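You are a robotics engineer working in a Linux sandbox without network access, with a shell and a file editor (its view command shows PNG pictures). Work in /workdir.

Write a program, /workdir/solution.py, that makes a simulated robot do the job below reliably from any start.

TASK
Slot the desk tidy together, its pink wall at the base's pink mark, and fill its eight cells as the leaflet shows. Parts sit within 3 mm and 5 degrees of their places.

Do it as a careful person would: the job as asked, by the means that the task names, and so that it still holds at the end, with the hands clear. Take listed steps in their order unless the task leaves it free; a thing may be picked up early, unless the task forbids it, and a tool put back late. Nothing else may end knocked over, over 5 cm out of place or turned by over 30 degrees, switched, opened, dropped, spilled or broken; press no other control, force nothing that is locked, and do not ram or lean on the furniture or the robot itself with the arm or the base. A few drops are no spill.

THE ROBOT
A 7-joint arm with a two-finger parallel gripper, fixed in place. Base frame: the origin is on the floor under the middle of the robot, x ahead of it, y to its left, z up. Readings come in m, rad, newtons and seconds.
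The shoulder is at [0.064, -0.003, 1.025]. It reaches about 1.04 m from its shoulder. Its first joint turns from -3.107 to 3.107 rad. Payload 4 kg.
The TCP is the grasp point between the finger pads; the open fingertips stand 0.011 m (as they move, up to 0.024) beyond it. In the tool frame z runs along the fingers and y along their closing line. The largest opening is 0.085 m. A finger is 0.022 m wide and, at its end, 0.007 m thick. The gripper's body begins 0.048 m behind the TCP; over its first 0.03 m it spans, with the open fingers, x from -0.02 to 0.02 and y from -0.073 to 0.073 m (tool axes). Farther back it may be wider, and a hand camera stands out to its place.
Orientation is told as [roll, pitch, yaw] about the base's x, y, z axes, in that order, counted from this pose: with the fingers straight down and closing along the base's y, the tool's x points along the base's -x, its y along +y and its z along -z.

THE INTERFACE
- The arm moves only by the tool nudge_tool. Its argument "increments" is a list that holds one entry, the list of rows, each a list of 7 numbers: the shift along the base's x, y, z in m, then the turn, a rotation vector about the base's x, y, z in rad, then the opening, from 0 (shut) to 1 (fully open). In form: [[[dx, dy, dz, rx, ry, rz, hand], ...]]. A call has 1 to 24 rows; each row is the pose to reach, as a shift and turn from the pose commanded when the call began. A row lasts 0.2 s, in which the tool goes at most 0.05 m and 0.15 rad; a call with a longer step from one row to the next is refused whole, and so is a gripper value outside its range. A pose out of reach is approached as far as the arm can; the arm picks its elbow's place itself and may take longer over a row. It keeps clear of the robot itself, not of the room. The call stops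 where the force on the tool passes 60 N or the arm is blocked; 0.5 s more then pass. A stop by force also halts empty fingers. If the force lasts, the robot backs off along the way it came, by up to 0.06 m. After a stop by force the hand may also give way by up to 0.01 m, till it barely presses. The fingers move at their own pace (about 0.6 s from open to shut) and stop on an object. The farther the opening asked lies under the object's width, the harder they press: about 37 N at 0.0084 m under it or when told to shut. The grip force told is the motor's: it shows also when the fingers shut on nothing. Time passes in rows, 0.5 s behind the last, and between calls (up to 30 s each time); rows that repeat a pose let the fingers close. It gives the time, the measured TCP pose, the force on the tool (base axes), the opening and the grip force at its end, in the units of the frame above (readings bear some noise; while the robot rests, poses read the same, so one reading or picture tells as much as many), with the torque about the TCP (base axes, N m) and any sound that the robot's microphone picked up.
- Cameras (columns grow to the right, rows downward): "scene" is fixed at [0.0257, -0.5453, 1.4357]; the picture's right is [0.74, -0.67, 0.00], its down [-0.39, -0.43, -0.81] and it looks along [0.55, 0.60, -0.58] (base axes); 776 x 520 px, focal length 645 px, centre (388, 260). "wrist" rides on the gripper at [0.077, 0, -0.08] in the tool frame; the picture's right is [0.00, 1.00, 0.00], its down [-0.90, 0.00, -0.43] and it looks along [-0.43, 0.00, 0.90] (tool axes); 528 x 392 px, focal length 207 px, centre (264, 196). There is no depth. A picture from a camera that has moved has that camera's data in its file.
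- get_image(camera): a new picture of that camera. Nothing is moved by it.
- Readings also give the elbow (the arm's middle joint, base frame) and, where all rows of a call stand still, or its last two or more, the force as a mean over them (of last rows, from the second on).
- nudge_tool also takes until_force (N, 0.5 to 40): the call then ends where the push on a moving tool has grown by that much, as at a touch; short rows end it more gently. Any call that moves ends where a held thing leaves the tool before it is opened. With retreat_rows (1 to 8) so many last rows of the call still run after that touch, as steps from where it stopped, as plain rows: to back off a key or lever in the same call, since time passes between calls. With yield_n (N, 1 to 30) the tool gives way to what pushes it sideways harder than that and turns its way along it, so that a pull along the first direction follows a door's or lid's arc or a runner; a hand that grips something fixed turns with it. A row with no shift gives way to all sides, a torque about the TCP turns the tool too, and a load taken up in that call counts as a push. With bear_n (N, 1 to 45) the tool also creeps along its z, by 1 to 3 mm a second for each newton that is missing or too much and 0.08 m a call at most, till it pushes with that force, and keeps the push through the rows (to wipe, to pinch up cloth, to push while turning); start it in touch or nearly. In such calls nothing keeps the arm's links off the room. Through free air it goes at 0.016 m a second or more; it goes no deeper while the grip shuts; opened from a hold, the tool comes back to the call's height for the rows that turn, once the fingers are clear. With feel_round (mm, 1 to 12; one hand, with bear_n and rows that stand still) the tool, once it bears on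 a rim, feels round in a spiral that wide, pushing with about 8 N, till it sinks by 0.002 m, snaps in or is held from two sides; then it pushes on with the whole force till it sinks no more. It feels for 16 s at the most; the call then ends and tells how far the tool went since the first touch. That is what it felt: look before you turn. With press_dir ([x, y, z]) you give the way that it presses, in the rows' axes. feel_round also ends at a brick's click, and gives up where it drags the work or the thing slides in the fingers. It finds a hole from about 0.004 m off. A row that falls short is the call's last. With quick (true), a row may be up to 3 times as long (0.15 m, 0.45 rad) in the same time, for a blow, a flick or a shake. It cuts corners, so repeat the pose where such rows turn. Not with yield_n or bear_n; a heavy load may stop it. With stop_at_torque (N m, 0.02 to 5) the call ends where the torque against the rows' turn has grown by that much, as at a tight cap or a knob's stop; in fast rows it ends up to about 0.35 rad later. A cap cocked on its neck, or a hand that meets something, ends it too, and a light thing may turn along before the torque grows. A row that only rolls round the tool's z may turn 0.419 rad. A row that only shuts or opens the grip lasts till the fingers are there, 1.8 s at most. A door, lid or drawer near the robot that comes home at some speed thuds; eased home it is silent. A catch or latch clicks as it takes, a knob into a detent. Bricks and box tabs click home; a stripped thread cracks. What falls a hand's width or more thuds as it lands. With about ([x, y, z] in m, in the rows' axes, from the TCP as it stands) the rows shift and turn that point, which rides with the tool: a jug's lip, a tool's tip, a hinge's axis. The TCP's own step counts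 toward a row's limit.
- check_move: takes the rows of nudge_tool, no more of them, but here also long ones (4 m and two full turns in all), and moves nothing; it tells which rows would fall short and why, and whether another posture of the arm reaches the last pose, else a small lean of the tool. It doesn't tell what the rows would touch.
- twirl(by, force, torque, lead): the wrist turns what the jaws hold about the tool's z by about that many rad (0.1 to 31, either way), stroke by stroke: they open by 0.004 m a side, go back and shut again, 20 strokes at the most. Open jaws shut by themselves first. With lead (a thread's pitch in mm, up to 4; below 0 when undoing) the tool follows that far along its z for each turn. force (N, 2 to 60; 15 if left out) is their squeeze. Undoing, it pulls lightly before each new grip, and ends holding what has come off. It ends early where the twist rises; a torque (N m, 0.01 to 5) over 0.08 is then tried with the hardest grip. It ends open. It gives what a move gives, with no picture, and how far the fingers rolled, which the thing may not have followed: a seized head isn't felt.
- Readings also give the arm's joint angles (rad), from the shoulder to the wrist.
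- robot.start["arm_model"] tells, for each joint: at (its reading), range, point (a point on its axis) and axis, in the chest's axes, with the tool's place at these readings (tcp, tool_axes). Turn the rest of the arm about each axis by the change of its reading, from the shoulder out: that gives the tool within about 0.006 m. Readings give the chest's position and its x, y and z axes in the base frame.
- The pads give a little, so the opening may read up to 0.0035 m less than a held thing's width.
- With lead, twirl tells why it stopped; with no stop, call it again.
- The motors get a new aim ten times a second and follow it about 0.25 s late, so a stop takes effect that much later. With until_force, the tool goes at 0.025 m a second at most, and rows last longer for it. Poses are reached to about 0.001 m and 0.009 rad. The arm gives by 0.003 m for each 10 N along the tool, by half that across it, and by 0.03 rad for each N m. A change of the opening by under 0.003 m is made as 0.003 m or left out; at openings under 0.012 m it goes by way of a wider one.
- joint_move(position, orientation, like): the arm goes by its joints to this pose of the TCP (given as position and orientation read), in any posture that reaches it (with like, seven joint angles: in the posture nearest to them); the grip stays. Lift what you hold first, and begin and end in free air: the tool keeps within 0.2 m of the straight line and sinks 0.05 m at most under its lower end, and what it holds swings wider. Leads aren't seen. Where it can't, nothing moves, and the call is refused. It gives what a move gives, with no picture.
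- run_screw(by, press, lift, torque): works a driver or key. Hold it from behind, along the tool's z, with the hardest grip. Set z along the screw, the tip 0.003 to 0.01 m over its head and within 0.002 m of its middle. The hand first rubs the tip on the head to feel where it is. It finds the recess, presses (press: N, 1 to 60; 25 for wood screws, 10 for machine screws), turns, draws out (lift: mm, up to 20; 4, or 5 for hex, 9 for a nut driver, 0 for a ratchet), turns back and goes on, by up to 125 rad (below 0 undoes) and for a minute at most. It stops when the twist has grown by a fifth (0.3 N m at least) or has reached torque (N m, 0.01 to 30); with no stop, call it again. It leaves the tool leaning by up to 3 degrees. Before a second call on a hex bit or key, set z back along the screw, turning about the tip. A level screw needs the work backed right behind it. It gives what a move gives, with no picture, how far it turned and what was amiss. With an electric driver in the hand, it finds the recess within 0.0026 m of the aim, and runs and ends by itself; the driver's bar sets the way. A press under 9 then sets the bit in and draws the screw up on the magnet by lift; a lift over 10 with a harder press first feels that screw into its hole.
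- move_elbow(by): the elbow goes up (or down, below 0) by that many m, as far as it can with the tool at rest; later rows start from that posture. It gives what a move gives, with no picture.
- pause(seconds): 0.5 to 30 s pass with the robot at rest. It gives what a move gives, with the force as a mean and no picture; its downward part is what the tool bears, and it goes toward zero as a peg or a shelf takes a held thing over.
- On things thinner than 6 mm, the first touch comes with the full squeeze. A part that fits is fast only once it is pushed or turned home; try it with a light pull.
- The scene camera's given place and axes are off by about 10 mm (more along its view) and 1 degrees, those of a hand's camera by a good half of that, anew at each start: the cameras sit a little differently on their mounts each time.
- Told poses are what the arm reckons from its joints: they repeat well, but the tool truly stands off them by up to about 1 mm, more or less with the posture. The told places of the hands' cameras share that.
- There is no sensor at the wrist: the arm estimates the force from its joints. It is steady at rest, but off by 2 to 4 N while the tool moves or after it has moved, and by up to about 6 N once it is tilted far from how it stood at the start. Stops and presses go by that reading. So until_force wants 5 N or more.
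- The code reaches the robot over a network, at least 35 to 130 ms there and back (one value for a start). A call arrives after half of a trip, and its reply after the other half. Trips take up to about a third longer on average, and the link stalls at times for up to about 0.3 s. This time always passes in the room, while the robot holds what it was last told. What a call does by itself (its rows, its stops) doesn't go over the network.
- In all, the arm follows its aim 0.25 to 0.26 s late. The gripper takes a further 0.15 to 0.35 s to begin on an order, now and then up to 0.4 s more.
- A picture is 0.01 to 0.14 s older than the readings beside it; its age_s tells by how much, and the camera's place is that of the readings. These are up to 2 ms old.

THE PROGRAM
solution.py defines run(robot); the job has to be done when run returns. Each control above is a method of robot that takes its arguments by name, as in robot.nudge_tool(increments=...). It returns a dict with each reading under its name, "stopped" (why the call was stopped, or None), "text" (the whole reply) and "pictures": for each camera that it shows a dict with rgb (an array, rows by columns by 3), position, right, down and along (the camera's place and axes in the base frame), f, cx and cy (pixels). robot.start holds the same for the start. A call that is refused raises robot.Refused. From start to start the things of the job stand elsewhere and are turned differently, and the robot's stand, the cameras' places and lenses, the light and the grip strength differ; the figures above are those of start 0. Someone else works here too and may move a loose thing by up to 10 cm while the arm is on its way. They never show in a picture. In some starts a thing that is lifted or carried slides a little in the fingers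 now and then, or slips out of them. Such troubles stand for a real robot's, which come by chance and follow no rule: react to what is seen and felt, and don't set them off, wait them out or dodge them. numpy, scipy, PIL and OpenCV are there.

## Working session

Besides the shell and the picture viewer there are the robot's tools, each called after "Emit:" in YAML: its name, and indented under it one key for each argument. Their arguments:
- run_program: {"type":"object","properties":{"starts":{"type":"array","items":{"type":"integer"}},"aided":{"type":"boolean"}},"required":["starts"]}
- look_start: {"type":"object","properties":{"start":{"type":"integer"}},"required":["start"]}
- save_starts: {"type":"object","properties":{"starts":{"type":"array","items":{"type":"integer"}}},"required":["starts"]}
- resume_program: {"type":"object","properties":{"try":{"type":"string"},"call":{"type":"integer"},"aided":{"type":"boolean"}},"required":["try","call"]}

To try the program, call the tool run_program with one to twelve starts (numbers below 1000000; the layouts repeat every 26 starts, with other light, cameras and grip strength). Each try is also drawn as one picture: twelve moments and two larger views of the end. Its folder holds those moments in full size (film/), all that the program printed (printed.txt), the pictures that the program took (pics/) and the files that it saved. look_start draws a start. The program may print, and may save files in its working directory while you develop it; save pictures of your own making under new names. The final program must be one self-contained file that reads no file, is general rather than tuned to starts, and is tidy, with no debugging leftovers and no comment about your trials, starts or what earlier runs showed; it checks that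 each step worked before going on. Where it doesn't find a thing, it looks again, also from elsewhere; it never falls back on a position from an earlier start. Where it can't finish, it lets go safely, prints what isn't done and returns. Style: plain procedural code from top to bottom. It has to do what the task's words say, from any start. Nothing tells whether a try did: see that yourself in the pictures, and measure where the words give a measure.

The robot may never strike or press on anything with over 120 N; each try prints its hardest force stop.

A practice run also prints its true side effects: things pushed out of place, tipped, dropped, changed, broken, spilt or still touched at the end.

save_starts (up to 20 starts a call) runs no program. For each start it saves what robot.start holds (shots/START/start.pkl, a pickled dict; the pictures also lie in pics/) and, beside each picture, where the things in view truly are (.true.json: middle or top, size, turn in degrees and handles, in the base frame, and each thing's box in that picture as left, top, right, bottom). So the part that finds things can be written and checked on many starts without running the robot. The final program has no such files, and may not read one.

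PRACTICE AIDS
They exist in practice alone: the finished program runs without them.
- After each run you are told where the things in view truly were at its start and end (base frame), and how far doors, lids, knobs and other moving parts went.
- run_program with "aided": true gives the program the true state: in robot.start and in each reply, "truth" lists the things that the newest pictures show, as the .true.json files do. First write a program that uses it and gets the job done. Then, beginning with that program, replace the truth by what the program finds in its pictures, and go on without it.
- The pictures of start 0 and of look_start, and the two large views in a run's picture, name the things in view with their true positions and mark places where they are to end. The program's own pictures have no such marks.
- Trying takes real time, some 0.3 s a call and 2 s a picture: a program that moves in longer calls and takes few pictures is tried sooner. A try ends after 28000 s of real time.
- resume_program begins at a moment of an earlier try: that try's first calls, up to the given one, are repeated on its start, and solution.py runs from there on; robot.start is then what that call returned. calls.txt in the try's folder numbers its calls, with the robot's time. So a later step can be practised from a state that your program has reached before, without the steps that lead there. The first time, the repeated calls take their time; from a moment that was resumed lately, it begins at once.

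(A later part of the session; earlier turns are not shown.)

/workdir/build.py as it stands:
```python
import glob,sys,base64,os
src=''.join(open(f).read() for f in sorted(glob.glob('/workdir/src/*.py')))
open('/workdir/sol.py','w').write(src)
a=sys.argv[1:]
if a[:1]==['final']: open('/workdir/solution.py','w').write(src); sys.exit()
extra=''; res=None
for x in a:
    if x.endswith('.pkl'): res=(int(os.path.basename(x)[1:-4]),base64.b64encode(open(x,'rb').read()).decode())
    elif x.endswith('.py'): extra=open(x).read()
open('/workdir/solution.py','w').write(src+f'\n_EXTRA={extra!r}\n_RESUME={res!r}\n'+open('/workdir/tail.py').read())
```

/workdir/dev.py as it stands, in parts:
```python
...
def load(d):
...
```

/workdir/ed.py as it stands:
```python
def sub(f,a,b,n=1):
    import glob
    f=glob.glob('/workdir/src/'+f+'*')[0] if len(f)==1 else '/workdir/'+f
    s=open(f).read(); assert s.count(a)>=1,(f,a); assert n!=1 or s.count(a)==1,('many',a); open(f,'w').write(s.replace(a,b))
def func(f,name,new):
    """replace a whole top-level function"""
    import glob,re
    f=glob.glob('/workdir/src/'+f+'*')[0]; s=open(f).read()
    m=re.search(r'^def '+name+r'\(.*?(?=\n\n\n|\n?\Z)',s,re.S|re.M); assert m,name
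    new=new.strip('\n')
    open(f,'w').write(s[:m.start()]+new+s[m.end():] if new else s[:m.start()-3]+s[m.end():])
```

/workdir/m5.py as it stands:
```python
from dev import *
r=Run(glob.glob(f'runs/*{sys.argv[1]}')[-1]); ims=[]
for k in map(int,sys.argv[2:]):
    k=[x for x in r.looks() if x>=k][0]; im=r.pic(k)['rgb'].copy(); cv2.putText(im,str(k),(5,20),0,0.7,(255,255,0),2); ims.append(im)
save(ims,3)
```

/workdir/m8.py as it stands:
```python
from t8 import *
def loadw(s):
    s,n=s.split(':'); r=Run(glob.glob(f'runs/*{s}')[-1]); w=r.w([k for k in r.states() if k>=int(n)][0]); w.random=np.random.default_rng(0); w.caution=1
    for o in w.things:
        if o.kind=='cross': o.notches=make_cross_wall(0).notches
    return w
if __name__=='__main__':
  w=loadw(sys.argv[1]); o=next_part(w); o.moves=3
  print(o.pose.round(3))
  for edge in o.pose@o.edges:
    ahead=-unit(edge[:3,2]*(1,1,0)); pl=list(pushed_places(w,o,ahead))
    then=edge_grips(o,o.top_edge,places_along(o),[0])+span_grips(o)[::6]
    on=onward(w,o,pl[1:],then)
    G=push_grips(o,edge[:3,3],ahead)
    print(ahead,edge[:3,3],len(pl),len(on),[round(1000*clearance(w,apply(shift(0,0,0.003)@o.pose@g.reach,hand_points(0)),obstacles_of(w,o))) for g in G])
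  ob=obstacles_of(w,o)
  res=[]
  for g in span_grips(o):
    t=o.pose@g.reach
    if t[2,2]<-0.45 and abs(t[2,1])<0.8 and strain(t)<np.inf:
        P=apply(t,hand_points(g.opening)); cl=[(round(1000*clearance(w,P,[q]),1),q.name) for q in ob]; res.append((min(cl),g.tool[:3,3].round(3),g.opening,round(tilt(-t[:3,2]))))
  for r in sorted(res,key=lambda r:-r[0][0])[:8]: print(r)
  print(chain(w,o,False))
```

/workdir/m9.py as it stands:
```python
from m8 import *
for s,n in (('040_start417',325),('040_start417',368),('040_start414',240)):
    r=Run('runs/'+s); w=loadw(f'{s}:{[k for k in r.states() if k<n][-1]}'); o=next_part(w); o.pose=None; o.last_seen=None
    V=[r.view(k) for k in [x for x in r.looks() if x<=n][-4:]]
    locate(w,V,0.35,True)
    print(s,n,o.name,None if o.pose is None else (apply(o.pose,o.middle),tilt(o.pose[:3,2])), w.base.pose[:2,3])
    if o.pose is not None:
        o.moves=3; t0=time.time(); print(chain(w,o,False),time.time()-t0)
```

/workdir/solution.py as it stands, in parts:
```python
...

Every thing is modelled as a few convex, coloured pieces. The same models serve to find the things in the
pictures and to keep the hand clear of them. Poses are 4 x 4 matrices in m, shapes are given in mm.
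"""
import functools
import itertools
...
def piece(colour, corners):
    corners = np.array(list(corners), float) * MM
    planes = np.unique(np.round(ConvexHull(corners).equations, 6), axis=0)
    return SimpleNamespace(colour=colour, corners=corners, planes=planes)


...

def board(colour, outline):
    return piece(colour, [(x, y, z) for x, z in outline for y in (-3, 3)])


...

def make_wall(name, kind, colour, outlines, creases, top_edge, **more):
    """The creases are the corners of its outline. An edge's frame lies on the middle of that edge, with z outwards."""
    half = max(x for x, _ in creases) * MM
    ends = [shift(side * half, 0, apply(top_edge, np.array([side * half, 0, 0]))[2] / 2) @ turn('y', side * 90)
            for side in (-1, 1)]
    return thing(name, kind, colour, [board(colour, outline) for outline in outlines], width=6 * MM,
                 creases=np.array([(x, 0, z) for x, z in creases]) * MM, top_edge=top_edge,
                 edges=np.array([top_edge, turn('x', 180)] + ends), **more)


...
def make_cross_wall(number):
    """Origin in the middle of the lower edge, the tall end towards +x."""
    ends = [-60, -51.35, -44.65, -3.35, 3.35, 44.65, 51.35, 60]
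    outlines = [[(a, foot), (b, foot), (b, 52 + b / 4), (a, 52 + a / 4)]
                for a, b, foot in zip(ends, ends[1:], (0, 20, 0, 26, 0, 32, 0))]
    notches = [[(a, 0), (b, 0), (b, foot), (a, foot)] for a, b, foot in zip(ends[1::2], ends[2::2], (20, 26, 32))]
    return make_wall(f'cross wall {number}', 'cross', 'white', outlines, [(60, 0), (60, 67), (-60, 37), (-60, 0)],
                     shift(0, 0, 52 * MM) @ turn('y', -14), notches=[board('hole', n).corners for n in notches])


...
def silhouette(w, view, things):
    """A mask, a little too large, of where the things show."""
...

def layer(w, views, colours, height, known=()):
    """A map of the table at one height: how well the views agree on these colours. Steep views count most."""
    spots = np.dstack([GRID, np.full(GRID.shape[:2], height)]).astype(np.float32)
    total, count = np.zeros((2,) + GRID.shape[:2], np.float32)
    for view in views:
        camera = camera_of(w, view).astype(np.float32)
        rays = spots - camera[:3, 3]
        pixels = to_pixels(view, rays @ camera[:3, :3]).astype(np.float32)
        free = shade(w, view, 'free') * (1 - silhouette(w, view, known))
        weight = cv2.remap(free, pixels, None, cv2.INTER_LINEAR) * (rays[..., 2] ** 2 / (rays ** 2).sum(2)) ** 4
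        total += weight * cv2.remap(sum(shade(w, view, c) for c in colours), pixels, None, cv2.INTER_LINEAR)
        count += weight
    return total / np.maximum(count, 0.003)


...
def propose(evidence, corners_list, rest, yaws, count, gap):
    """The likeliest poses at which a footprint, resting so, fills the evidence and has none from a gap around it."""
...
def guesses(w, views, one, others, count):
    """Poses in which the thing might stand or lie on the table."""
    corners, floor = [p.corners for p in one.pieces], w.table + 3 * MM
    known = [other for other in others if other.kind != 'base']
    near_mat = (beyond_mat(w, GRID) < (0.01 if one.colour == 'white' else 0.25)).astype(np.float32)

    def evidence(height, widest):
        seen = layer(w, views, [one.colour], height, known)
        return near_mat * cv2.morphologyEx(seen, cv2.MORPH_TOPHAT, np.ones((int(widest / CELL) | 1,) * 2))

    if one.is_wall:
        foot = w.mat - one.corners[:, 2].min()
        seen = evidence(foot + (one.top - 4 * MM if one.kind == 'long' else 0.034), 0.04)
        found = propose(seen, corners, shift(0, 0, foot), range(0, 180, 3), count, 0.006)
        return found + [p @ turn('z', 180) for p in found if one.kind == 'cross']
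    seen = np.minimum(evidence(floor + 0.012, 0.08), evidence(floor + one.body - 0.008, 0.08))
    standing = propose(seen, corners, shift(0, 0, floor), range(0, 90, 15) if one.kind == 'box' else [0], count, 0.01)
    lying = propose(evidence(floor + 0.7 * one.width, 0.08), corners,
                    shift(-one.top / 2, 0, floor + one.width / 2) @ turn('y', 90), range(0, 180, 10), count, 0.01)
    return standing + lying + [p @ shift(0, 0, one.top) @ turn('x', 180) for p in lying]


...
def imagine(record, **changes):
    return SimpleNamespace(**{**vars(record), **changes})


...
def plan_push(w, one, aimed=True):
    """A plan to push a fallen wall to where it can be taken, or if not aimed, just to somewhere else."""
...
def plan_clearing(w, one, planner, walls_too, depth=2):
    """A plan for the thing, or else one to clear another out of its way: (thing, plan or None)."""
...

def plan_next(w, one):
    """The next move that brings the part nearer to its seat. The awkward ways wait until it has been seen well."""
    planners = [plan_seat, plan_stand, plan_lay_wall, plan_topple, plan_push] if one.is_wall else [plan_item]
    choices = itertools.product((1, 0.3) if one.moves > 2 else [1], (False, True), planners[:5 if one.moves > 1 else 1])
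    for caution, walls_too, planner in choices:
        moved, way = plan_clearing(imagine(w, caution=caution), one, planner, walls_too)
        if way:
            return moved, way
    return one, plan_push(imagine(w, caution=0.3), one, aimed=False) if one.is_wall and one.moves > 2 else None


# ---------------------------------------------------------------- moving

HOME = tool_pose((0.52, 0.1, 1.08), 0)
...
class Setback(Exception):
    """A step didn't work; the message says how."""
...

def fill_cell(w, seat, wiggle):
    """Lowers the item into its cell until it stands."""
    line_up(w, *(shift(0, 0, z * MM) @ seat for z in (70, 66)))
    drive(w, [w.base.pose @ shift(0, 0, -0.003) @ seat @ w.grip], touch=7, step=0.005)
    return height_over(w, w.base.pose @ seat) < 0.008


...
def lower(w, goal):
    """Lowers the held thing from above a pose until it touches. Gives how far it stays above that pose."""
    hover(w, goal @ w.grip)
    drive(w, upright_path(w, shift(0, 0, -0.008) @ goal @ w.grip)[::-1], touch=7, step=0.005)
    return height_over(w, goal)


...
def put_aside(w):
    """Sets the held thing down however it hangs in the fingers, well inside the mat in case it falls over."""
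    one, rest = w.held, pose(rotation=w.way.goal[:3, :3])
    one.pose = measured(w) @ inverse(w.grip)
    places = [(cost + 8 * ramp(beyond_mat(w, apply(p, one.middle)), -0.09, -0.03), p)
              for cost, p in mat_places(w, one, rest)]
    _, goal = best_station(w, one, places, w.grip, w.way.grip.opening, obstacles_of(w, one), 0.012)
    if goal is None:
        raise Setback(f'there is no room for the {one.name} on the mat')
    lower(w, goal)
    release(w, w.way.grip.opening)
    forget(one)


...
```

View /workdir/v/m.png

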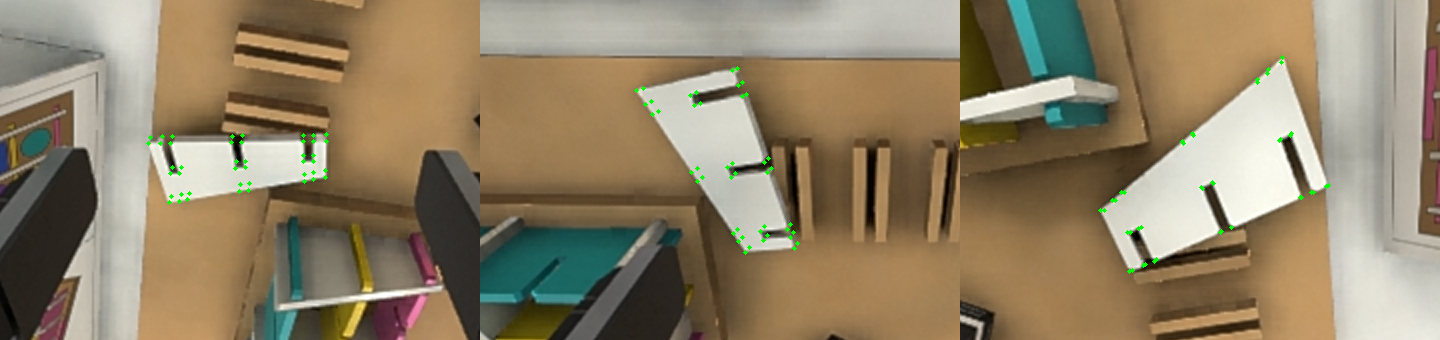

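```bash
cd /workdir && cat x_drop2.py; ls runs | tail -50 | tr '\n' ' '; cp -r src src_v8; python build.py x_drop2.py
```

```text
# practice only: lets go of each part once on its way, to exercise the recovery
KINDS=('box','tube'); LAST=17
_pick0=pick; _dropped=set(); _rng=[None]
def pick(w,one,way):
    _pick0(w,one,way)
    if _rng[0] is None: _rng[0]=np.random.default_rng(int(w.reply['clock']*1000))
    R=_rng[0]
    if one.kind in KINDS and one.name not in _dropped and R.random()<0.7:
        _dropped.add(one.name)
        goal=way.goal@w.grip; up=upright_path(w,w.aim); down=upright_path(w,goal)[::-1]
        path=[p for a,b in zip(up,up[1:]) for p in between(a,b,0.02)]+[raised(w,p,load_of(w)) for p in between(up[-1],down[0],0.02)]
        k=R.integers(2,len(path)); drive(w,path[:k+1]); _log('LETGO',one.name,k,len(path))
        set_opening(w,way.grip.width+0.012); set_opening(w,0); check_grip(w)
def work(w):
    while not w.held:
        one=next_part(w)
        if not one or one is w.base or one.moves>=MOST_MOVES or (LAST<17 and one is w.things[LAST]): return
        attempt(w,advance,one)
033_start305 033_start306 033_start307 033_start308 033_start309 033_start310 033_start311 034_start311 035_start400 035_start401 035_start402 035_start403 035_start404 035_start405 036_start406 036_start408 036_start409 036_start410 036_start411 036_start412 037_start406 038_start406 039_start500 039_start501 039_start502 039_start503 039_start504 039_start505 039_start506 039_start507 039_start508 039_start509 039_start510 039_start511 040_start413 040_start414 040_start415 040_start416 040_start417 040_start418 040_start419 040_start420 041_start421 041_start422 041_start423 041_start424 041_start425 041_start426 041_start427 041_start428 
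```

```bash
cd /workdir && sed -i 's/R.random()<0.7/R.random()<0.45/' x_drop2.py && python build.py x_drop2.py
```

```text
(no output)
```

Emit:
run_program:
  starts: [429,430,431,432,433,434]

```text
start 429: the program ran to its end; ended at 1444 s after 922 calls; force stops 0; side effects: tidy stick on the floor; picture: runs/042_start429/film.png
truly, at the start (base frame, m): long pink wall middle [0.61, 0.395, 0.77], turned -90.0 degrees; long yellow wall middle [0.66, 0.395, 0.776], turned -90.0 degrees; long teal wall middle [0.71, 0.395, 0.782], turned -90.0 degrees; white cross wall middle [0.66, -0.075, 0.779], turned -90.0 degrees; white cross wall middle [0.66, -0.125, 0.779], turned -90.0 degrees; white cross wall middle [0.66, -0.175, 0.779], turned -90.0 degrees; white cross wall middle [0.66, -0.225, 0.779], turned -90.0 degrees; white cross wall middle [0.66, -0.275, 0.779], turned -90.0 degrees; green glue bottle middle [0.529, -0.206, 0.803], turned 36.0 degrees; orange crayon box middle [0.484, 0.313, 0.796], turned 85.0 degrees; purple glitter tube middle [0.369, 0.402, 0.758], turned 88.0 degrees; blue chalk box middle [0.439, -0.243, 0.793], turned 32.0 degrees; red poster paint pot middle [0.562, -0.075, 0.782], turned 117.0 degrees; black clip box middle [0.439, -0.093, 0.782], turned 171.0 degrees; yellow poster paint pot middle [0.553, 0.269, 0.782], turned -54.0 degrees; teal glue stick middle [0.371, 0.307, 0.781], turned 15.0 degrees
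truly, at the end (base frame, m): long pink wall middle [0.535, 0.109, 0.776], turned -90.0 degrees; long yellow wall middle [0.583, 0.109, 0.782], turned -90.0 degrees; long teal wall middle [0.631, 0.11, 0.788], turned -90.0 degrees; white cross wall middle [0.583, 0.109, 0.794], turned -90.0 degrees; white cross wall middle [0.583, 0.205, 0.794], turned -90.0 degrees; white cross wall middle [0.584, 0.013, 0.794], turned -90.0 degrees; white cross wall middle [0.583, 0.158, 0.794], turned -90.0 degrees; white cross wall middle [0.583, 0.061, 0.794], turned -90.0 degrees; green glue bottle middle [0.606, 0.181, 0.818], turned 11.0 degrees; orange crayon box middle [0.607, 0.134, 0.811], turned -180.0 degrees; purple glitter tube middle [0.607, 0.086, 0.811], turned -16.0 degrees; blue chalk box middle [0.608, 0.038, 0.808], turned -180.0 degrees; red poster paint pot middle [0.559, 0.181, 0.797], turned 98.0 degrees; black clip box middle [0.559, 0.133, 0.797], turned -180.0 degrees; yellow poster paint pot middle [0.56, 0.085, 0.797], turned -36.0 degrees; desk tidy base middle [0.583, 0.11, 0.753], turned -90.0 degrees
Setback: the green bottle slipped out of the fingers.
Setback: the orange box slipped out of the fingers.
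Setback: the teal stick slipped out of the fingers.
Setback: the teal stick is not found.
Setback: the teal stick is not found.
Setback: the teal stick is not found.
Setback: the teal stick is not found.
Setback: the teal stick is not found.
Setback: the teal stick is not found.
Setback: the teal stick is not found.
Setback: the teal stick is not found.
Setback: the teal stick is not found.
Setback: the teal stick is not found.
Setback: the teal stick is not found.
Setback: the teal stick is not found.
Setback: the teal stick is not found.
Setback: the teal stick is not found.
Setback: the teal stick is not found.
Setback: the teal stick is not found.
Setback: the teal stick is not found.
Setback: the teal stick is not found.
Setback: the teal stick is not found.
Setback: the teal stick is not found.
Setback: the teal stick is not found.
Setback: the teal stick is not found.
Setback: the teal stick is not found.
Setback: the teal stick is not found.
Setback: the teal stick is not found.
Setback: the teal stick is not found.
Setback: the teal stick is not found.
Setback: the teal stick is not found.
Setback: the teal stick is not found.
Not in place: teal stick.

start 430: the program ran to its end; ended at 1276 s after 674 calls; force stops 0; side effects: tidy chalk was dropped, not set down; tidy glitter was dropped, not set down; tidy crayons was dropped, not set down; tidy clips was dropped, not set down; picture: runs/042_start430/film.png
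truly, at the start (base frame, m): long pink wall middle [0.61, 0.345, 0.77], turned -90.0 degrees; long yellow wall middle [0.66, 0.345, 0.776], turned -90.0 degrees; long teal wall middle [0.71, 0.345, 0.782], turned -90.0 degrees; white cross wall middle [0.66, -0.125, 0.779], turned -90.0 degrees; white cross wall middle [0.66, -0.175, 0.779], turned -90.0 degrees; white cross wall middle [0.66, -0.225, 0.779], turned -90.0 degrees; white cross wall middle [0.66, -0.275, 0.779], turned -90.0 degrees; white cross wall middle [0.66, -0.325, 0.779], turned -90.0 degrees; green glue bottle middle [0.4, -0.288, 0.797], turned 180.0 degrees; orange crayon box middle [0.364, 0.261, 0.758], turned -32.0 degrees; purple glitter tube middle [0.441, 0.314, 0.796], turned -20.0 degrees; blue chalk box middle [0.441, -0.355, 0.793], turned 41.0 degrees; red poster paint pot middle [0.395, -0.211, 0.776], turned 19.0 degrees; black clip box middle [0.561, -0.156, 0.782], turned -79.0 degrees; yellow poster paint pot middle [0.489, 0.42, 0.782], turned -81.0 degrees; teal glue stick middle [0.525, 0.279, 0.787], turned 44.0 degrees
truly, at the end (base frame, m): long pink wall middle [0.533, 0.062, 0.776], turned -90.0 degrees; long yellow wall middle [0.581, 0.062, 0.782], turned -90.0 degrees; long teal wall middle [0.629, 0.062, 0.788], turned -90.0 degrees; white cross wall middle [0.581, 0.062, 0.794], turned -90.0 degrees; white cross wall middle [0.581, 0.158, 0.794], turned -90.0 degrees; white cross wall middle [0.582, -0.034, 0.794], turned -90.0 degrees; white cross wall middle [0.581, 0.11, 0.794], turned -90.0 degrees; white cross wall middle [0.582, 0.014, 0.794], turned -90.0 degrees; green glue bottle middle [0.605, 0.134, 0.818], turned -130.0 degrees; orange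 crayon box middle [0.605, 0.088, 0.811], turned -180.0 degrees; purple glitter tube middle [0.605, 0.038, 0.811], turned 2.0 degrees; blue chalk box middle [0.605, -0.011, 0.808], turned -89.0 degrees; red poster paint pot middle [0.556, 0.135, 0.797], turned -178.0 degrees; black clip box middle [0.557, 0.086, 0.797], turned 0.0 degrees; yellow poster paint pot middle [0.558, 0.038, 0.797], turned -75.0 degrees; teal glue stick middle [0.559, -0.01, 0.802], turned 49.0 degrees
Setback: the cross wall 4 slipped out of the fingers.
Setback: the orange box slipped out of the fingers.
Setback: the orange box slipped out of the fingers.
Setback: the purple tube slipped out of the fingers.
Setback: the blue box slipped out of the fingers.
Setback: the blue box slipped out of the fingers.
Setback: the blue box has shifted in the fingers.
Setback: the blue box is not where it was.
Setback: the black box slipped out of the fingers.
Setback: the teal stick slipped out of the fingers.
The desk tidy is put together and filled.

start 431: the program ran to its end; ended at 798 s after 456 calls; force stops 0; side effects: none; picture: runs/042_start431/film.png
truly, at the start (base frame, m): long pink wall middle [0.61, 0.445, 0.77], turned -90.0 degrees; long yellow wall middle [0.66, 0.445, 0.776], turned -90.0 degrees; long teal wall middle [0.71, 0.445, 0.782], turned -90.0 degrees; white cross wall middle [0.66, -0.025, 0.779], turned -90.0 degrees; white cross wall middle [0.66, -0.075, 0.779], turned -90.0 degrees; white cross wall middle [0.66, -0.125, 0.779], turned -90.0 degrees; white cross wall middle [0.66, -0.175, 0.779], turned -90.0 degrees; white cross wall middle [0.66, -0.225, 0.779], turned -90.0 degrees; green glue bottle middle [0.335, 0.041, 0.758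], turned -91.0 degrees; orange crayon box middle [0.561, 0.464, 0.796], turned 155.0 degrees; purple glitter tube middle [0.433, 0.505, 0.796], turned -36.0 degrees; blue chalk box middle [0.448, -0.234, 0.793], turned -76.0 degrees; red poster paint pot middle [0.433, -0.158, 0.782], turned 26.0 degrees; black clip box middle [0.454, -0.019, 0.782], turned 43.0 degrees; yellow poster paint pot middle [0.451, 0.389, 0.782], turned -170.0 degrees; teal glue stick middle [0.534, 0.34, 0.787], turned 134.0 degrees
truly, at the end (base frame, m): long pink wall middle [0.533, 0.161, 0.776], turned -90.0 degrees; long yellow wall middle [0.581, 0.161, 0.782], turned -90.0 degrees; long teal wall middle [0.629, 0.161, 0.788], turned -90.0 degrees; white cross wall middle [0.581, 0.161, 0.794], turned -90.0 degrees; white cross wall middle [0.582, 0.257, 0.794], turned -90.0 degrees; white cross wall middle [0.581, 0.065, 0.794], turned -90.0 degrees; white cross wall middle [0.581, 0.209, 0.794], turned -90.0 degrees; white cross wall middle [0.581, 0.112, 0.794], turned -90.0 degrees; green glue bottle middle [0.606, 0.233, 0.818], turned 86.0 degrees; orange crayon box middle [0.605, 0.185, 0.811], turned -180.0 degrees; purple glitter tube middle [0.605, 0.137, 0.811], turned -34.0 degrees; blue chalk box middle [0.605, 0.089, 0.808], turned 90.0 degrees; red poster paint pot middle [0.557, 0.233, 0.797], turned -178.0 degrees; black clip box middle [0.558, 0.184, 0.797], turned 90.0 degrees; yellow poster paint pot middle [0.557, 0.137, 0.797], turned -162.0 degrees; teal glue stick middle [0.558, 0.089, 0.802], turned 139.0 degrees
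Setback: the purple tube slipped out of the fingers.
Setback: the blue box slipped out of the fingers.
Setback: the yellow pot slipped out of the fingers.
The desk tidy is put together and filled.

start 432: the program ran to its end; ended at 1186 s after 653 calls; force stops 0; side effects: none; picture: runs/042_start432/film.png
truly, at the start (base frame, m): long pink wall middle [0.61, 0.395, 0.77], turned -90.0 degrees; long yellow wall middle [0.66, 0.395, 0.776], turned -90.0 degrees; long teal wall middle [0.71, 0.395, 0.782], turned -90.0 degrees; white cross wall middle [0.66, -0.075, 0.779], turned -90.0 degrees; white cross wall middle [0.66, -0.125, 0.779], turned -90.0 degrees; white cross wall middle [0.66, -0.175, 0.779], turned -90.0 degrees; white cross wall middle [0.66, -0.225, 0.779], turned -90.0 degrees; white cross wall middle [0.66, -0.275, 0.779], turned -90.0 degrees; green glue bottle middle [0.436, 0.001, 0.803], turned -21.0 degrees; orange crayon box middle [0.378, 0.395, 0.79], turned 81.0 degrees; purple glitter tube middle [0.486, 0.423, 0.796], turned 92.0 degrees; blue chalk box middle [0.438, -0.277, 0.793], turned -108.0 degrees; red poster paint pot middle [0.456, -0.164, 0.782], turned 32.0 degrees; black clip box middle [0.4, -0.087, 0.779], turned -15.0 degrees; yellow poster paint pot middle [0.506, 0.316, 0.782], turned 27.0 degrees; teal glue stick middle [0.373, 0.291, 0.781], turned 5.0 degrees
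truly, at the end (base frame, m): long pink wall middle [0.533, 0.111, 0.776], turned -90.0 degrees; long yellow wall middle [0.581, 0.111, 0.782], turned -90.0 degrees; long teal wall middle [0.629, 0.111, 0.788], turned -90.0 degrees; white cross wall middle [0.581, 0.111, 0.794], turned -90.0 degrees; white cross wall middle [0.58, 0.207, 0.794], turned -90.0 degrees; white cross wall middle [0.581, 0.015, 0.794], turned -90.0 degrees; white cross wall middle [0.581, 0.159, 0.794], turned -90.0 degrees; white cross wall middle [0.581, 0.063, 0.794], turned -90.0 degrees; green glue bottle middle [0.604, 0.183, 0.818], turned -66.0 degrees; orange crayon box middle [0.605, 0.135, 0.811], turned 90.0 degrees; purple glitter tube middle [0.605, 0.087, 0.811], turned 102.0 degrees; blue chalk box middle [0.605, 0.04, 0.808], turned 90.0 degrees; red poster paint pot middle [0.557, 0.182, 0.797], turned 113.0 degrees; black clip box middle [0.558, 0.134, 0.797], turned 0.0 degrees; yellow poster paint pot middle [0.557, 0.086, 0.797], turned 96.0 degrees; teal glue stick middle [0.558, 0.039, 0.802], turned 11.0 degrees
Setback: the pink wall slipped out of the fingers.
Setback: the green bottle slipped out of the fingers.
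Setback: the purple tube slipped out of the fingers.
Setback: the blue box slipped out of the fingers.
Setback: the red pot slipped out of the fingers.
Setback: the yellow pot slipped out of the fingers.
Setback: the teal stick slipped out of the fingers.
The desk tidy is put together and filled.

start 433: the program ran to its end; ended at 845 s after 488 calls; force stops 0; side effects: none; picture: runs/042_start433/film.png
truly, at the start (base frame, m): long pink wall middle [0.61, 0.445, 0.77], turned -90.0 degrees; long yellow wall middle [0.66, 0.445, 0.776], turned -90.0 degrees; long teal wall middle [0.71, 0.445, 0.782], turned -90.0 degrees; white cross wall middle [0.66, -0.025, 0.779], turned -90.0 degrees; white cross wall middle [0.66, -0.075, 0.779], turned -90.0 degrees; white cross wall middle [0.66, -0.125, 0.779], turned -90.0 degrees; white cross wall middle [0.66, -0.175, 0.779], turned -90.0 degrees; white cross wall middle [0.66, -0.225, 0.779], turned -90.0 degrees; green glue bottle middle [0.397, -0.155, 0.797], turned 34.0 degrees; orange crayon box middle [0.432, 0.448, 0.796], turned -35.0 degrees; purple glitter tube middle [0.478, 0.36, 0.796], turned 139.0 degrees; blue chalk box middle [0.647, -0.286, 0.79], turned -47.0 degrees; red poster paint pot middle [0.526, -0.019, 0.782], turned 44.0 degrees; black clip box middle [0.564, -0.185, 0.782], turned -169.0 degrees; yellow poster paint pot middle [0.444, 0.514, 0.782], turned 84.0 degrees; teal glue stick middle [0.532, 0.417, 0.787], turned 3.0 degrees
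truly, at the end (base frame, m): long pink wall middle [0.535, 0.16, 0.776], turned -90.0 degrees; long yellow wall middle [0.583, 0.16, 0.782], turned -90.0 degrees; long teal wall middle [0.631, 0.16, 0.788], turned -90.0 degrees; white cross wall middle [0.584, 0.16, 0.794], turned -90.0 degrees; white cross wall middle [0.583, 0.256, 0.794], turned -90.0 degrees; white cross wall middle [0.584, 0.064, 0.794], turned -90.0 degrees; white cross wall middle [0.583, 0.208, 0.794], turned -90.0 degrees; white cross wall middle [0.584, 0.112, 0.794], turned -90.0 degrees; green glue bottle middle [0.607, 0.232, 0.818], turned 63.0 degrees; orange crayon box middle [0.607, 0.185, 0.811], turned 0.0 degrees; purple glitter tube middle [0.608, 0.136, 0.811], turned 153.0 degrees; blue chalk box middle [0.609, 0.088, 0.808], turned 91.0 degrees; red poster paint pot middle [0.559, 0.232, 0.797], turned 174.0 degrees; black clip box middle [0.56, 0.184, 0.797], turned 180.0 degrees; yellow poster paint pot middle [0.56, 0.135, 0.797], turned 89.0 degrees; teal glue stick middle [0.56, 0.088, 0.802], turned -2.0 degrees
Setback: the green bottle slipped out of the fingers.
Setback: the blue box does not go in.
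Setback: the black box slipped out of the fingers.
Setback: the yellow pot slipped out of the fingers.
The desk tidy is put together and filled.

start 434: the program ran to its end; ended at 1291 s after 689 calls; force stops 0; side effects: none; picture: runs/042_start434/film.png
truly, at the start (base frame, m): long pink wall middle [0.56, 0.395, 0.77], turned -90.0 degrees; long yellow wall middle [0.61, 0.395, 0.776], turned -90.0 degrees; long teal wall middle [0.66, 0.395, 0.782], turned -90.0 degrees; white cross wall middle [0.61, -0.075, 0.779], turned -90.0 degrees; white cross wall middle [0.61, -0.125, 0.779], turned -90.0 degrees; white cross wall middle [0.61, -0.175, 0.779], turned -90.0 degrees; white cross wall middle [0.61, -0.225, 0.779], turned -90.0 degrees; white cross wall middle [0.61, -0.275, 0.779], turned -90.0 degrees; green glue bottle middle [0.445, -0.096, 0.803], turned -111.0 degrees; orange crayon box middle [0.501, 0.416, 0.796], turned 9.0 degrees; purple glitter tube middle [0.315, 0.474, 0.758], turned 91.0 degrees; blue chalk box middle [0.535, -0.369, 0.787], turned -120.0 degrees; red poster paint pot middle [0.347, -0.239, 0.776], turned -6.0 degrees; black clip box middle [0.383, -0.007, 0.782], turned 177.0 degrees; yellow poster paint pot middle [0.382, 0.341, 0.782], turned -50.0 degrees; teal glue stick middle [0.509, 0.298, 0.787], turned 89.0 degrees
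truly, at the end (base frame, m): long pink wall middle [0.485, 0.11, 0.776], turned -90.0 degrees; long yellow wall middle [0.533, 0.11, 0.782], turned -90.0 degrees; long teal wall middle [0.581, 0.11, 0.788], turned -90.0 degrees; white cross wall middle [0.532, 0.11, 0.794], turned -90.0 degrees; white cross wall middle [0.532, 0.206, 0.794], turned -90.0 degrees; white cross wall middle [0.532, 0.014, 0.794], turned -90.0 degrees; white cross wall middle [0.532, 0.158, 0.794], turned -90.0 degrees; white cross wall middle [0.532, 0.062, 0.794], turned -90.0 degrees; green glue bottle middle [0.556, 0.183, 0.818], turned -91.0 degrees; orange crayon box middle [0.556, 0.134, 0.811], turned -90.0 degrees; purple glitter tube middle [0.557, 0.087, 0.811], turned -92.0 degrees; blue chalk box middle [0.557, 0.039, 0.808], turned -90.0 degrees; red poster paint pot middle [0.508, 0.182, 0.797], turned -68.0 degrees; black clip box middle [0.509, 0.134, 0.797], turned -180.0 degrees; yellow poster paint pot middle [0.509, 0.086, 0.797], turned -90.0 degrees; teal glue stick middle [0.509, 0.039, 0.802], turned 98.0 degrees
Setback: the pink wall slipped out of the fingers.
Setback: the cross wall 5 slipped out of the fingers.
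Setback: the green bottle slipped out of the fingers.
Setback: the orange box slipped out of the fingers.
Setback: the blue box slipped out of the fingers.
Setback: the blue box slipped out of the fingers.
Setback: the red pot slipped out of the fingers.
The desk tidy is put together and filled.
```

```bash
cd /workdir; python st.py 042_start430 042_start433 042_start429 2>&1 | grep -v "search\|hunt" | cut -c1-175 | head -110
```

```text
## runs/042_start429
green bottle |  217 LETGO green bottle 14 30
green bottle |  219 SETBACK the green bottle slipped out of the fingers
green bottle |  232 located green bottle [ 549.1 -108.5 803. ]
orange box |  259 LETGO orange box 9 24
orange box |  261 SETBACK the orange box slipped out of the fingers
orange box |  274 located orange box [484.6 313.6 795.8]
purpleube |  293 pick purple tube at [419.9 400.4 758.9] grip [ 8.3 0. 70.8] lean 55 spin -3 open 0.056 ('carry', [458.0, 386.0, 747.0], 0) handtilt 35
teal stick |  413 LETGO teal stick 27 29
teal stick |  415 SETBACK the teal stick slipped out of the fingers
teal stick |  428 located teal stick None
teal stick |  440 located teal stick None
teal stick |  440 SETBACK the teal stick is not found
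teal stick |  457 located teal stick None
teal stick |  457 SETBACK the teal stick is not found
teal stick |  474 located teal stick None
teal stick |  474 SETBACK the teal stick is not found
teal stick |  491 located teal stick None
teal stick |  491 SETBACK the teal stick is not found
teal stick |  508 located teal stick None
teal stick |  508 SETBACK the teal stick is not found
teal stick |  525 located teal stick None
teal stick |  525 SETBACK the teal stick is not found
teal stick |  542 located teal stick None
teal stick |  542 SETBACK the teal stick is not found
teal stick |  559 located teal stick None
teal stick |  559 SETBACK the teal stick is not found
teal stick |  576 located teal stick None
teal stick |  576 SETBACK the teal stick is not found
teal stick |  593 located teal stick None
teal stick |  593 SETBACK the teal stick is not found
teal stick |  610 located teal stick None
teal stick |  610 SETBACK the teal stick is not found
teal stick |  627 located teal stick None
teal stick |  627 SETBACK the teal stick is not found
teal stick |  644 located teal stick None
teal stick |  644 SETBACK the teal stick is not found
teal stick |  661 located teal stick None
teal stick |  661 SETBACK the teal stick is not found
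teal stick |  678 located teal stick None
teal stick |  678 SETBACK the teal stick is not found
teal stick |  695 located teal stick None
teal stick |  695 SETBACK the teal stick is not found
teal stick |  712 located teal stick None
teal stick |  712 SETBACK the teal stick is not found
teal stick |  729 located teal stick None
teal stick |  729 SETBACK the teal stick is not found
teal stick |  746 located teal stick None
teal stick |  746 SETBACK the teal stick is not found
teal stick |  763 located teal stick None
teal stick |  763 SETBACK the teal stick is not found
teal stick |  780 located teal stick None
teal stick |  780 SETBACK the teal stick is not found
teal stick |  797 located teal stick None
teal stick |  797 SETBACK the teal stick is not found
teal stick |  814 located teal stick None
teal stick |  814 SETBACK the teal stick is not found
teal stick |  831 located teal stick None
teal stick |  831 SETBACK the teal stick is not found
teal stick |  848 located teal stick None
teal stick |  848 SETBACK the teal stick is not found
teal stick |  865 located teal stick None
teal stick |  865 SETBACK the teal stick is not found
teal stick |  882 located teal stick None
teal stick |  882 SETBACK the teal stick is not found
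teal stick |  899 located teal stick None
teal stick |  899 SETBACK the teal stick is not found
teal stick |  916 located teal stick None
teal stick |  916 SETBACK the teal stick is not found
   end  922 refind [ 0.4 0.4 -0. -0. ]
## runs/042_start430
cross wall 4 |  171 SETBACK the cross wall 4 slipped out of the fingers
cross wall 4 |  184 located cross wall 4 [619.9 -73.9 779.6]
cross wall 4 |  184 pick cross wall 4 at [619.9 -74. 746.1] grip [40.2 0. 72.8] lean 14 spin 0 open 0.026 ('carry', [486.0, -202.0, 746.0], 0) handtilt 14
orange box |  262 pick orange box at [402.5 230. 757.7] grip [-10.2 0. 65. ] lean 90 spin 141 open 0.056 ('carry', [471.0, -311.0, 764.0], 90) handtilt 0
orange box |  271 LETGO orange box 17 39
orange box |  273 SETBACK the orange box slipped out of the fingers
orange box |  284 located orange box [403.8 106.3 761.7]
orange box |  284 pick orange box at [417.3 58.2 763.3] grip [-9.8 0. 67.6] lean 75 spin 105 open 0.056 ('carry', [471.0, -311.0, 764.0], 90) handtilt 17
orange box |  297 pick orange box at [ 470.7 -311. 763.9] grip [ 7.2 0. 72.2] lean 45 spin -150 open 0.056 ('carry', [542.0, -286.0, 746.0], 0) handtilt 
orange box |  320 SETBACK the orange box slipped out of the fingers
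orange box |  333 located orange box [ 552.3 -202.7 795.6]
purpleube |  362 LETGO purple tube 11 27
purpleube |  364 SETBACK the purple tube slipped out of the fingers
purpleube |  377 located purple tube [459.8 283. 795.1]
blue box |  404 SETBACK the blue box slipped out of the fingers
blue box |  417 located blue box [ 375.3 -398.5 758. ]
blue box |  417 pick blue box at [ 414.6 -372.6 758. ] grip [ 8.3 0. 66.9] lean 55 spin 33 open 0.056 ('carry', [458.0, -314.0, 746.0], 0) handtilt 35
blue box |  425 LETGO blue box 8 42
blue box |  427 SETBACK the blue box slipped out of the fingers
blue box |  440 located blue box [ 375. -398.7 757.9]
blue box |  440 pick blue box at [ 414.3 -372.8 757.9] grip [ 8.3 0. 66.9] lean 55 spin 33 open 0.056 ('carry', [458.0, -314.0, 746.0], 0) handtilt 35
blue box |  450 held 0.09 [-0. 0. 0. 0. 0. 0.]
blue box |  450 SETBACK the blue box has shifted in the fingers
blue box |  453 ASIDE
blue box |  467 located blue box [ 509.2 -266.6 763.7]
blue box |  467 pick blue box at [ 532.1 -225.6 763.7] grip [ 8.3 0. 66.9] lean 55 spin 61 open 0.056 ('carry', [514.0, -286.0, 746.0], 0) handtilt 35
blue box |  472 loose blue box 0.0 [-0.3 -0. -0. -0. -0. 0. ]
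blue box |  472 SETBACK the blue box is not where it was
blue box |  485 located blue box [ 564.8 -308.4 763.5]
blue box |  485 pick blue box at [ 588.2 -267.6 763.5] grip [ 8.3 0. 66.9] lean 55 spin 60 open 0.056 ('carry', [514.0, -286.0, 746.0], 0) handtilt 35
black box |  527 LETGO black box 15 23
black box |  529 SETBACK the black box slipped out of the fingers
black box |  542 located black box [ 534.2 -106.8 763.7]
black box |  542 pick black box at [ 569.7 -101. 763.7] grip [10.2 0. 57.6] lean 90 spin 9 open 0.056 ('carry', [514.0, -350.0, 764.0], 90) handtilt 0
black box |  555 pick black box at [ 514. -350. 763.9] grip [ 8.3 0. 52.6] lean 55 spin -90 open 0.056 ('carry', [514.0, -314.0, 746.0], 0) handtilt 35
teal stick |  636 LETGO teal stick 5 25
teal stick |  638 SETBACK the teal stick slipped out of the fingers
teal stick |  652 located teal stick [524.5 280.3 786.2]
   end  674 refind [ 0.4 0. 0. -0.1]
```

```bash
cd /workdir && awk '$1>=440 && $1<=458' runs/042_start430/log.txt | cut -c1-200; python st.py 042_start433 2>&1 | grep -v "search\|hunt" | cut -c1-175 | head -30; grep -n -B12 -A25 "blue box does not go in" runs/042_start433/log.txt | cut -c1-170; python m5.py 042_start430 446 449 450
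```

```text
 440   tidy 0.0 [ 0.  0. -0.  0.]
 440    search blue box [0.75, 0.52, 0.33, 0.23, 0.21, 0.2, 0.13, 0.07]
 440   located blue box [ 375.  -398.7  757.9] 
 440  misfit blue box 151.24 [234.  387.6 -50.3 -25.8  87.3  25.8] 
 440 == ADVANCE blue box t 814.8 cpu 64
 440  pick blue box at [ 414.3 -372.8  757.9] grip [ 8.3  0.  66.9] lean 55 spin 33 open 0.056 ('carry', [458.0, -314.0, 746.0], 0) handtilt 35
 443   loose blue box 0.76 [-0.9  0.4 -0.2  0.1 -0.  -0. ] 
 445   loose blue box 0.82 [ 0.3 -0.1  0.3 -0.1 -0.  -0. ] 
 446  drive True touch 9 miss [-0.2  0.1 -0.2] [ 0.   0.1 -0. ] F [-1.5  1.9 -0.8] w 0.0564
 447  grip True 0.036 36.6
 450  held 0.09 [-0.  0.  0.  0.  0.  0.] 
 450  SETBACK the blue box has shifted in the fingers
 450 RECOVER
 453   tidy 0.64 [-0.4  0.3  0.  -0. ]
 453   tidy 0.64 [-0.9 12.5  0.   0. ]
 453   tidy 0.12 [-0.  0.  0.  0.]
 453   tidy 0.31 [ 0.  0.  0. -0.]
 453   tidy 0.01 [-0.  0.  0. -0.]
 453  refind [-0.4 -0.   0.   0. ]
 453  ASIDE
 456    STOP stopped in row 16: the force on the tool changed by as much as was asked; the commanded pose now lies on the row's line, as far along as the tool got
 456   drive False touch 7 miss [ 0.1 -0.3  7.8] [-0.3 -0.3 -0.2] F [-1.  -0.4 -0.9] w 0.036
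 457 == ADVANCE blue box t 862.4 cpu 66
 457  SURVEY blue box
## runs/042_start433
yellow wall |  57 held 0.42 [-1. 0. -6.6 0. 2.7 0. ]
green bottle |  217 LETGO green bottle 6 33
green bottle |  219 SETBACK the green bottle slipped out of the fingers
green bottle |  230 located green bottle [ 397.2 -156.3 797. ]
blue box |  297 held 0.34 [-9.5 0.2 -1.2 0.1 5.8 0.1]
blue box |  301 NOT IN 49.0
blue box |  307 NOT IN 48.9
blue box |  313 NOT IN 49.2
blue box |  313 SETBACK the blue box does not go in
blue box |  316 ASIDE
blue box |  330 located blue box [570.8 -86.3 793.1]
black box |  358 LETGO black box 23 29
black box |  360 SETBACK the black box slipped out of the fingers
black box |  373 located black box None
black box |  385 located black box [561.1 86.1 797.3]
yellow pot |  432 LETGO yellow pot 15 30
yellow pot |  434 SETBACK the yellow pot slipped out of the fingers
yellow pot |  447 located yellow pot [479.6 399.9 781.1]
   end  488 refind [-0.2 0.2 0. -0. ]
306- 307    STOP stopped in row 6: the force on the tool changed by as much as was asked; the commanded pose now lies on the row's line, as far along as the tool got
307- 307   drive False touch 7 miss [ 1.4 -0.  51.9] [-0.  -0.2 -0.1] F [-0.2  0.6  2.2] w 0.0373
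308- 307  NOT IN 48.9
309- 309   held 0.47 [ 0.   0.2  0.   0.1 -0.   0.1] 
310- 309   tidy 0.73 [-0.1  0.2 -0.   0. ]
311- 310   drive True touch 9 miss [-0.4 -0.5  0.1] [-0.1  0.2  0.1] F [-0.8  0.4  1. ] w 0.0373
312- 311   held 0.48 [ 0.1  0.2  0.   0.1 -0.   0.1] 
313- 311   tidy 0.63 [ 0.2 -0.1 -0.   0. ]
314- 312   drive True touch 9 miss [-0.8 -0.1 -0.4] [-0.   0.2  0. ] F [0.3 0.6 1.2] w 0.0373
315- 313    STOP stopped in row 6: the force on the tool changed by as much as was asked; the commanded pose now lies on the row's line, as far along as the tool got
316- 313   drive False touch 7 miss [ 0.3 -0.  52.2] [-0.   0.1  0. ] F [0.2 0.7 2.6] w 0.0373
317- 313  NOT IN 49.2
318: 313  SETBACK the blue box does not go in
319- 313 RECOVER
320- 316   tidy 0.62 [-0.5  0.3  0.  -0. ]
321- 316   tidy 0.63 [-0.6  3.4  0.  -0. ]
322- 316   tidy 0.32 [ 0.  0.  0. -0.]
323- 316   tidy 0.28 [ 0.  0.  0. -0.]
324- 316   tidy 0.03 [ 0.  0.  0. -0.]
325- 316  refind [-0.5  0.2  0.  -0. ]
326- 316  ASIDE
327- 319    STOP stopped in row 16: the force on the tool changed by as much as was asked; the commanded pose now lies on the row's line, as far along as the tool got
328- 319   drive False touch 7 miss [0.7 0.6 7.4] [ 0.2 -0.   0.2] F [-0.4  0.6  1.5] w 0.0367
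329- 320 == ADVANCE blue box t 553.9 cpu 47
330- 320  SURVEY blue box
331- 330   tidy 0.72 [ 0.4 -0.3  0.  -0. ]
332- 330    search blue box [0.72, 0.72, 0.44, 0.16, 0.08, 0.06, 0.06, 0.05]
333- 330   located blue box [570.8 -86.3 793.1] 
334- 330  misfit blue box 59.2 [ -37.6 -173.3  -15.4   -0.     0.    -0.6] 
335- 330 == ADVANCE blue box t 569.9 cpu 49
336- 330  pick blue box at [570.8 -86.3 746.1] grip [ 0.   0.  95.2] lean 0 spin 0 open 0.056 seat handtilt 0
337- 333   loose blue box 0.72 [ 0.2  0.2 -0.6  0.  -0.  -0.4] 
338- 335   loose blue box 0.75 [-0.6 -0.  -0.6 -0.   0.   0.3] 
339- 336  drive True touch 9 miss [-0.   0.2 -0.7] [0.2 0.1 0.2] F [0.3 0.1 2.2] w 0.0563
340- 337  grip True 0.036 44.6
341- 339   held 0.65 [-0.3 -0.1  0.2 -0.   0.  -0. ] 
342- 339   tidy 0.64 [ 0.  0.  0. -0.]
343- 340   drive True touch 9 miss [-0.3  0.2 -0.2] [ 0.  -0.2 -0.2] F [0.8 1.1 2. ] w 0.036
```

View /workdir/v/m.png

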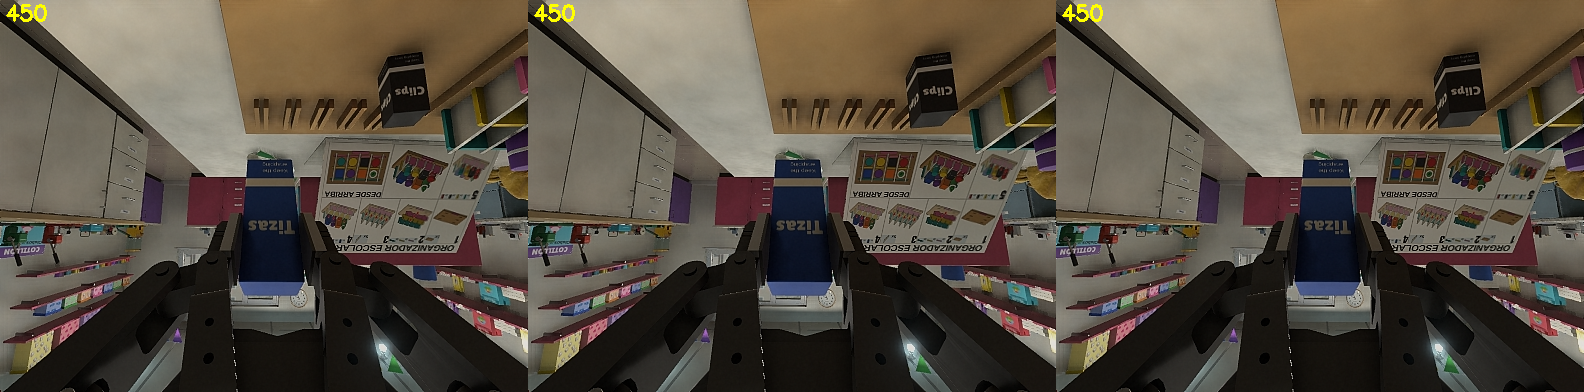

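```bash
cd /workdir && cat > e1.py <<'E'
from ed import *
func('c','plan_next','''
def plan_next(w, one):
    """The next move that brings the part nearer to its seat. Awkward and tight ways wait until it is seen well."""
    planners = [plan_seat] if one.is_wall else [plan_item]
    if one.is_wall and one.moves > 1:
        planners += [plan_stand, plan_lay_wall, plan_topple, plan_push]
    cautions = (1, 0.3) if one.moves > 2 else (1,)
    for caution, walls_too, planner in itertools.product(cautions, (False, True), planners):
        moved, way = plan_clearing(imagine(w, caution=caution), one, planner, walls_too)
        if way:
            return moved, way
    return one, plan_push(imagine(w, caution=0.3), one, aimed=False) if one.is_wall and one.moves > 2 else None
''')
sub('f',"""    if goal is None:
        raise Setback(f'there is no room for the {one.name} on the mat')
    lower(w, goal)
""","""    lower(w, w.way.start if goal is None else goal)
""")
E
python e1.py; python build.py final; awk 'length>120{print FILENAME": "FNR": "length}' src/*.py; python -m pyflakes solution.py 2>&1 | head; python - <<'E'
import ast,re,pickle,glob,numpy as np
s=open('/workdir/solution.py').read(); t=ast.parse(s)
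names=[n.name for n in t.body if isinstance(n,(ast.FunctionDef,ast.ClassDef))]+[x.id for n in t.body if isinstance(n,ast.Assign) for tg in n.targets for x in ast.walk(tg) if isinstance(x,ast.Name)]
print('unused',[n for n in names if len(re.findall(r'\b'+n+r'\b',s))<2])
# unused args / locals
for f in ast.walk(t):
    if isinstance(f,ast.FunctionDef):
        loads={x.id for x in ast.walk(f) if isinstance(x,ast.Name) and isinstance(x.ctx,ast.Load)}
        st={x.id for x in ast.walk(f) if isinstance(x,ast.Name) and isinstance(x.ctx,ast.Store)}|{a.arg for a in f.args.args}
        u=st-loads-{'_'}
        if u: print(f.name,u)
        sh=(st&set(names))
        if sh: print('  shadows',f.name,sh)
for k in range(0,26,3):
    d=pickle.load(open(f'/workdir/shots/{k}/start.pkl','rb')); print(k,d['chest position'],np.round(d['chest axes'][0],4),d['arm_model']['joints'][1]['point'] if 'joints' in d['arm_model'] else list(d['arm_model'])[:5])
print(len(s.splitlines()))
E
```

```text
python3.13: No module named pyflakes
unused ['run']
  shadows board {'outline'}
  shadows make_wall {'outline'}
  shadows layer {'known'}
  shadows guesses {'standing', 'known'}
fill_cell {'wiggle'}
0 [0.0, -0.0, 1.0247] [1.e+00 4.e-04 0.e+00] ['at', 'range', 'point', 'axis', 'slides']
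3 [0.0001, 0.0001, 1.0249] [1.e+00 4.e-04 0.e+00] ['at', 'range', 'point', 'axis', 'slides']
6 [-0.0001, -0.0002, 1.0248] [1. 0. 0.] ['at', 'range', 'point', 'axis', 'slides']
9 [-0.0, -0.0, 1.0247] [1.e+00 4.e-04 0.e+00] ['at', 'range', 'point', 'axis', 'slides']
12 [0.0001, -0.0, 1.0246] [1. 0. 0.] ['at', 'range', 'point', 'axis', 'slides']
15 [0.0, 0.0001, 1.025] [1.e+00 4.e-04 0.e+00] ['at', 'range', 'point', 'axis', 'slides']
18 [0.0002, -0.0, 1.0249] [1.e+00 4.e-04 0.e+00] ['at', 'range', 'point', 'axis', 'slides']
21 [-0.0001, -0.0002, 1.0246] [1. 0. 0.] ['at', 'range', 'point', 'axis', 'slides']
24 [0.0, -0.0, 1.0249] [1.e+00 4.e-04 0.e+00] ['at', 'range', 'point', 'axis', 'slides']
1889
```

```bash
cd /workdir && cat > e1.py <<'E'
from ed import *
sub('a',"""def board(colour, outline):
    return piece(colour, [(x, y, z) for x, z in outline for y in (-3, 3)])""","""def board(colour, shape):
    return piece(colour, [(x, y, z) for x, z in shape for y in (-3, 3)])""")
sub('a',"def make_wall(name, kind, colour, outlines, creases,","def make_wall(name, kind, colour, shapes, creases,")
sub('a',"[board(colour, outline) for outline in outlines]","[board(colour, shape) for shape in shapes]")
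sub('a',"""    outlines = [[(a, foot), (b, foot), (b, 52 + b / 4), (a, 52 + a / 4)]
                for a, b""","""    shapes = [[(a, foot), (b, foot), (b, 52 + b / 4), (a, 52 + a / 4)]
              for a, b""")
sub('a',"'white', outlines, [(60, 0)","'white', shapes, [(60, 0)")
sub('b',"def layer(w, views, colours, height, known=()):","def layer(w, views, colours, height, hiding=()):")
sub('b',"(1 - silhouette(w, view, known))","(1 - silhouette(w, view, hiding))")
sub('b',"    known = [other for other in others if other.kind != 'base']","    hiding = [other for other in others if other.kind != 'base']")
sub('b',"[one.colour], height, known)","[one.colour], height, hiding)")
sub('b',"    standing = propose(seen, corners,","    upright = propose(seen, corners,")
sub('b',"    return standing + lying +","    return upright + lying +")
sub('f','''def fill_cell(w, seat, wiggle):
    """Lowers the item into its cell until it stands."""''','''def fill_cell(w, seat, _wiggle):
    """Lowers the item straight into its cell until it stands."""''')
sub('a','''Every thing is modelled as a few convex, coloured pieces. The same models serve to find the things in the
pictures and to keep the hand clear of them. Poses are 4 x 4 matrices in m, shapes are given in mm.
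''','''Every thing is modelled as a few convex, coloured pieces. The same models serve to find the things in the
pictures and to keep the hand clear of them. Poses are 4 x 4 matrices in m, shapes are given in mm.
All that is known of the robot and the table is kept in one record, w, which the functions pass along.
''')
E
python e1.py; python build.py final; python -c "import ast;ast.parse(open('solution.py').read())"; grep -n "#" solution.py | grep -v "# ------"; grep -n "print(\|open(" solution.py; awk 'length>120' solution.py; python t8.py 4 | cut -c1-200; python m9.py | cut -c1-150; rm -rf src_v9; cp -r src src_v9; python build.py final
```

```text
265:# colour: (hue, its tolerance, least saturation)
416:    blur = (colours == 'black') @ (0.5, -0.5)  # black looks half a pixel smaller than it is
1328:# Tool poses to look from: x and y from what is looked at, height, spin, lean and side.
1863:            print(f'Setback: {setback}.')
1890:    print('Not in place: ' + ', '.join(undone) + '.' if undone else 'The desk tidy is put together and filled.')
4 21 [5, 4, 6] yellow>l>[10,25,L90 o56 s1/0 c20/20.4][-0.07, 0.37] yellow>s>[8,19,L55 o56 s0/180 c9/15.3][-0.08, 0.37] yellow[-3,-5,L12 o56 s55/50 c30/2.3] teal s>l>[10,29,L90 o53 s-1/90 c15/15.9][-0.
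040_start417 325 cross wall 5 (array([ 0.71, -0.36,  0.75]), np.float64(116.07648974524909)) [0.63 0.06]
['blue b>s>[-3,9,L12 o56 s-76/0 c30/30.0][-0.04, -0.26]', 'X>t>[-54,90,L180 o33 s11/90 c5/23.6][-0.14, 0.33]', 'X>l>[-44,46,L90 o60 s83/-7 c9/8.8][0.0
040_start417 368 cross wall 5 (array([ 0.71, -0.36,  0.75]), np.float64(115.95367187973453)) [0.63 0.06]
['X>t>[-54,90,L180 o33 s11/-30 c6/16.7][-0.08, -0.19]', 'X>l>[-44,46,L90 o60 s-37/-7 c9/8.8][0.02, 0.28]', 'X>s>[21,-1,L14 o38 s-14/90 c12/30.0][-0.15
040_start414 240 cross wall 3 (array([0.45, 0.21, 0.74]), np.float64(90.07144666764218)) [0.64 0.17]
['blue b>s>[0,9,L0 o56 s-4/0 c12/29.7][-0.13, -0.14]', 'X>l>[54,34,L90 o84 s99/97 c2/6.0][0.08, -0.4]', 'X>s>[-45,16,L14 o38 s-76/90 c9/10.2][-0.16, 0
```

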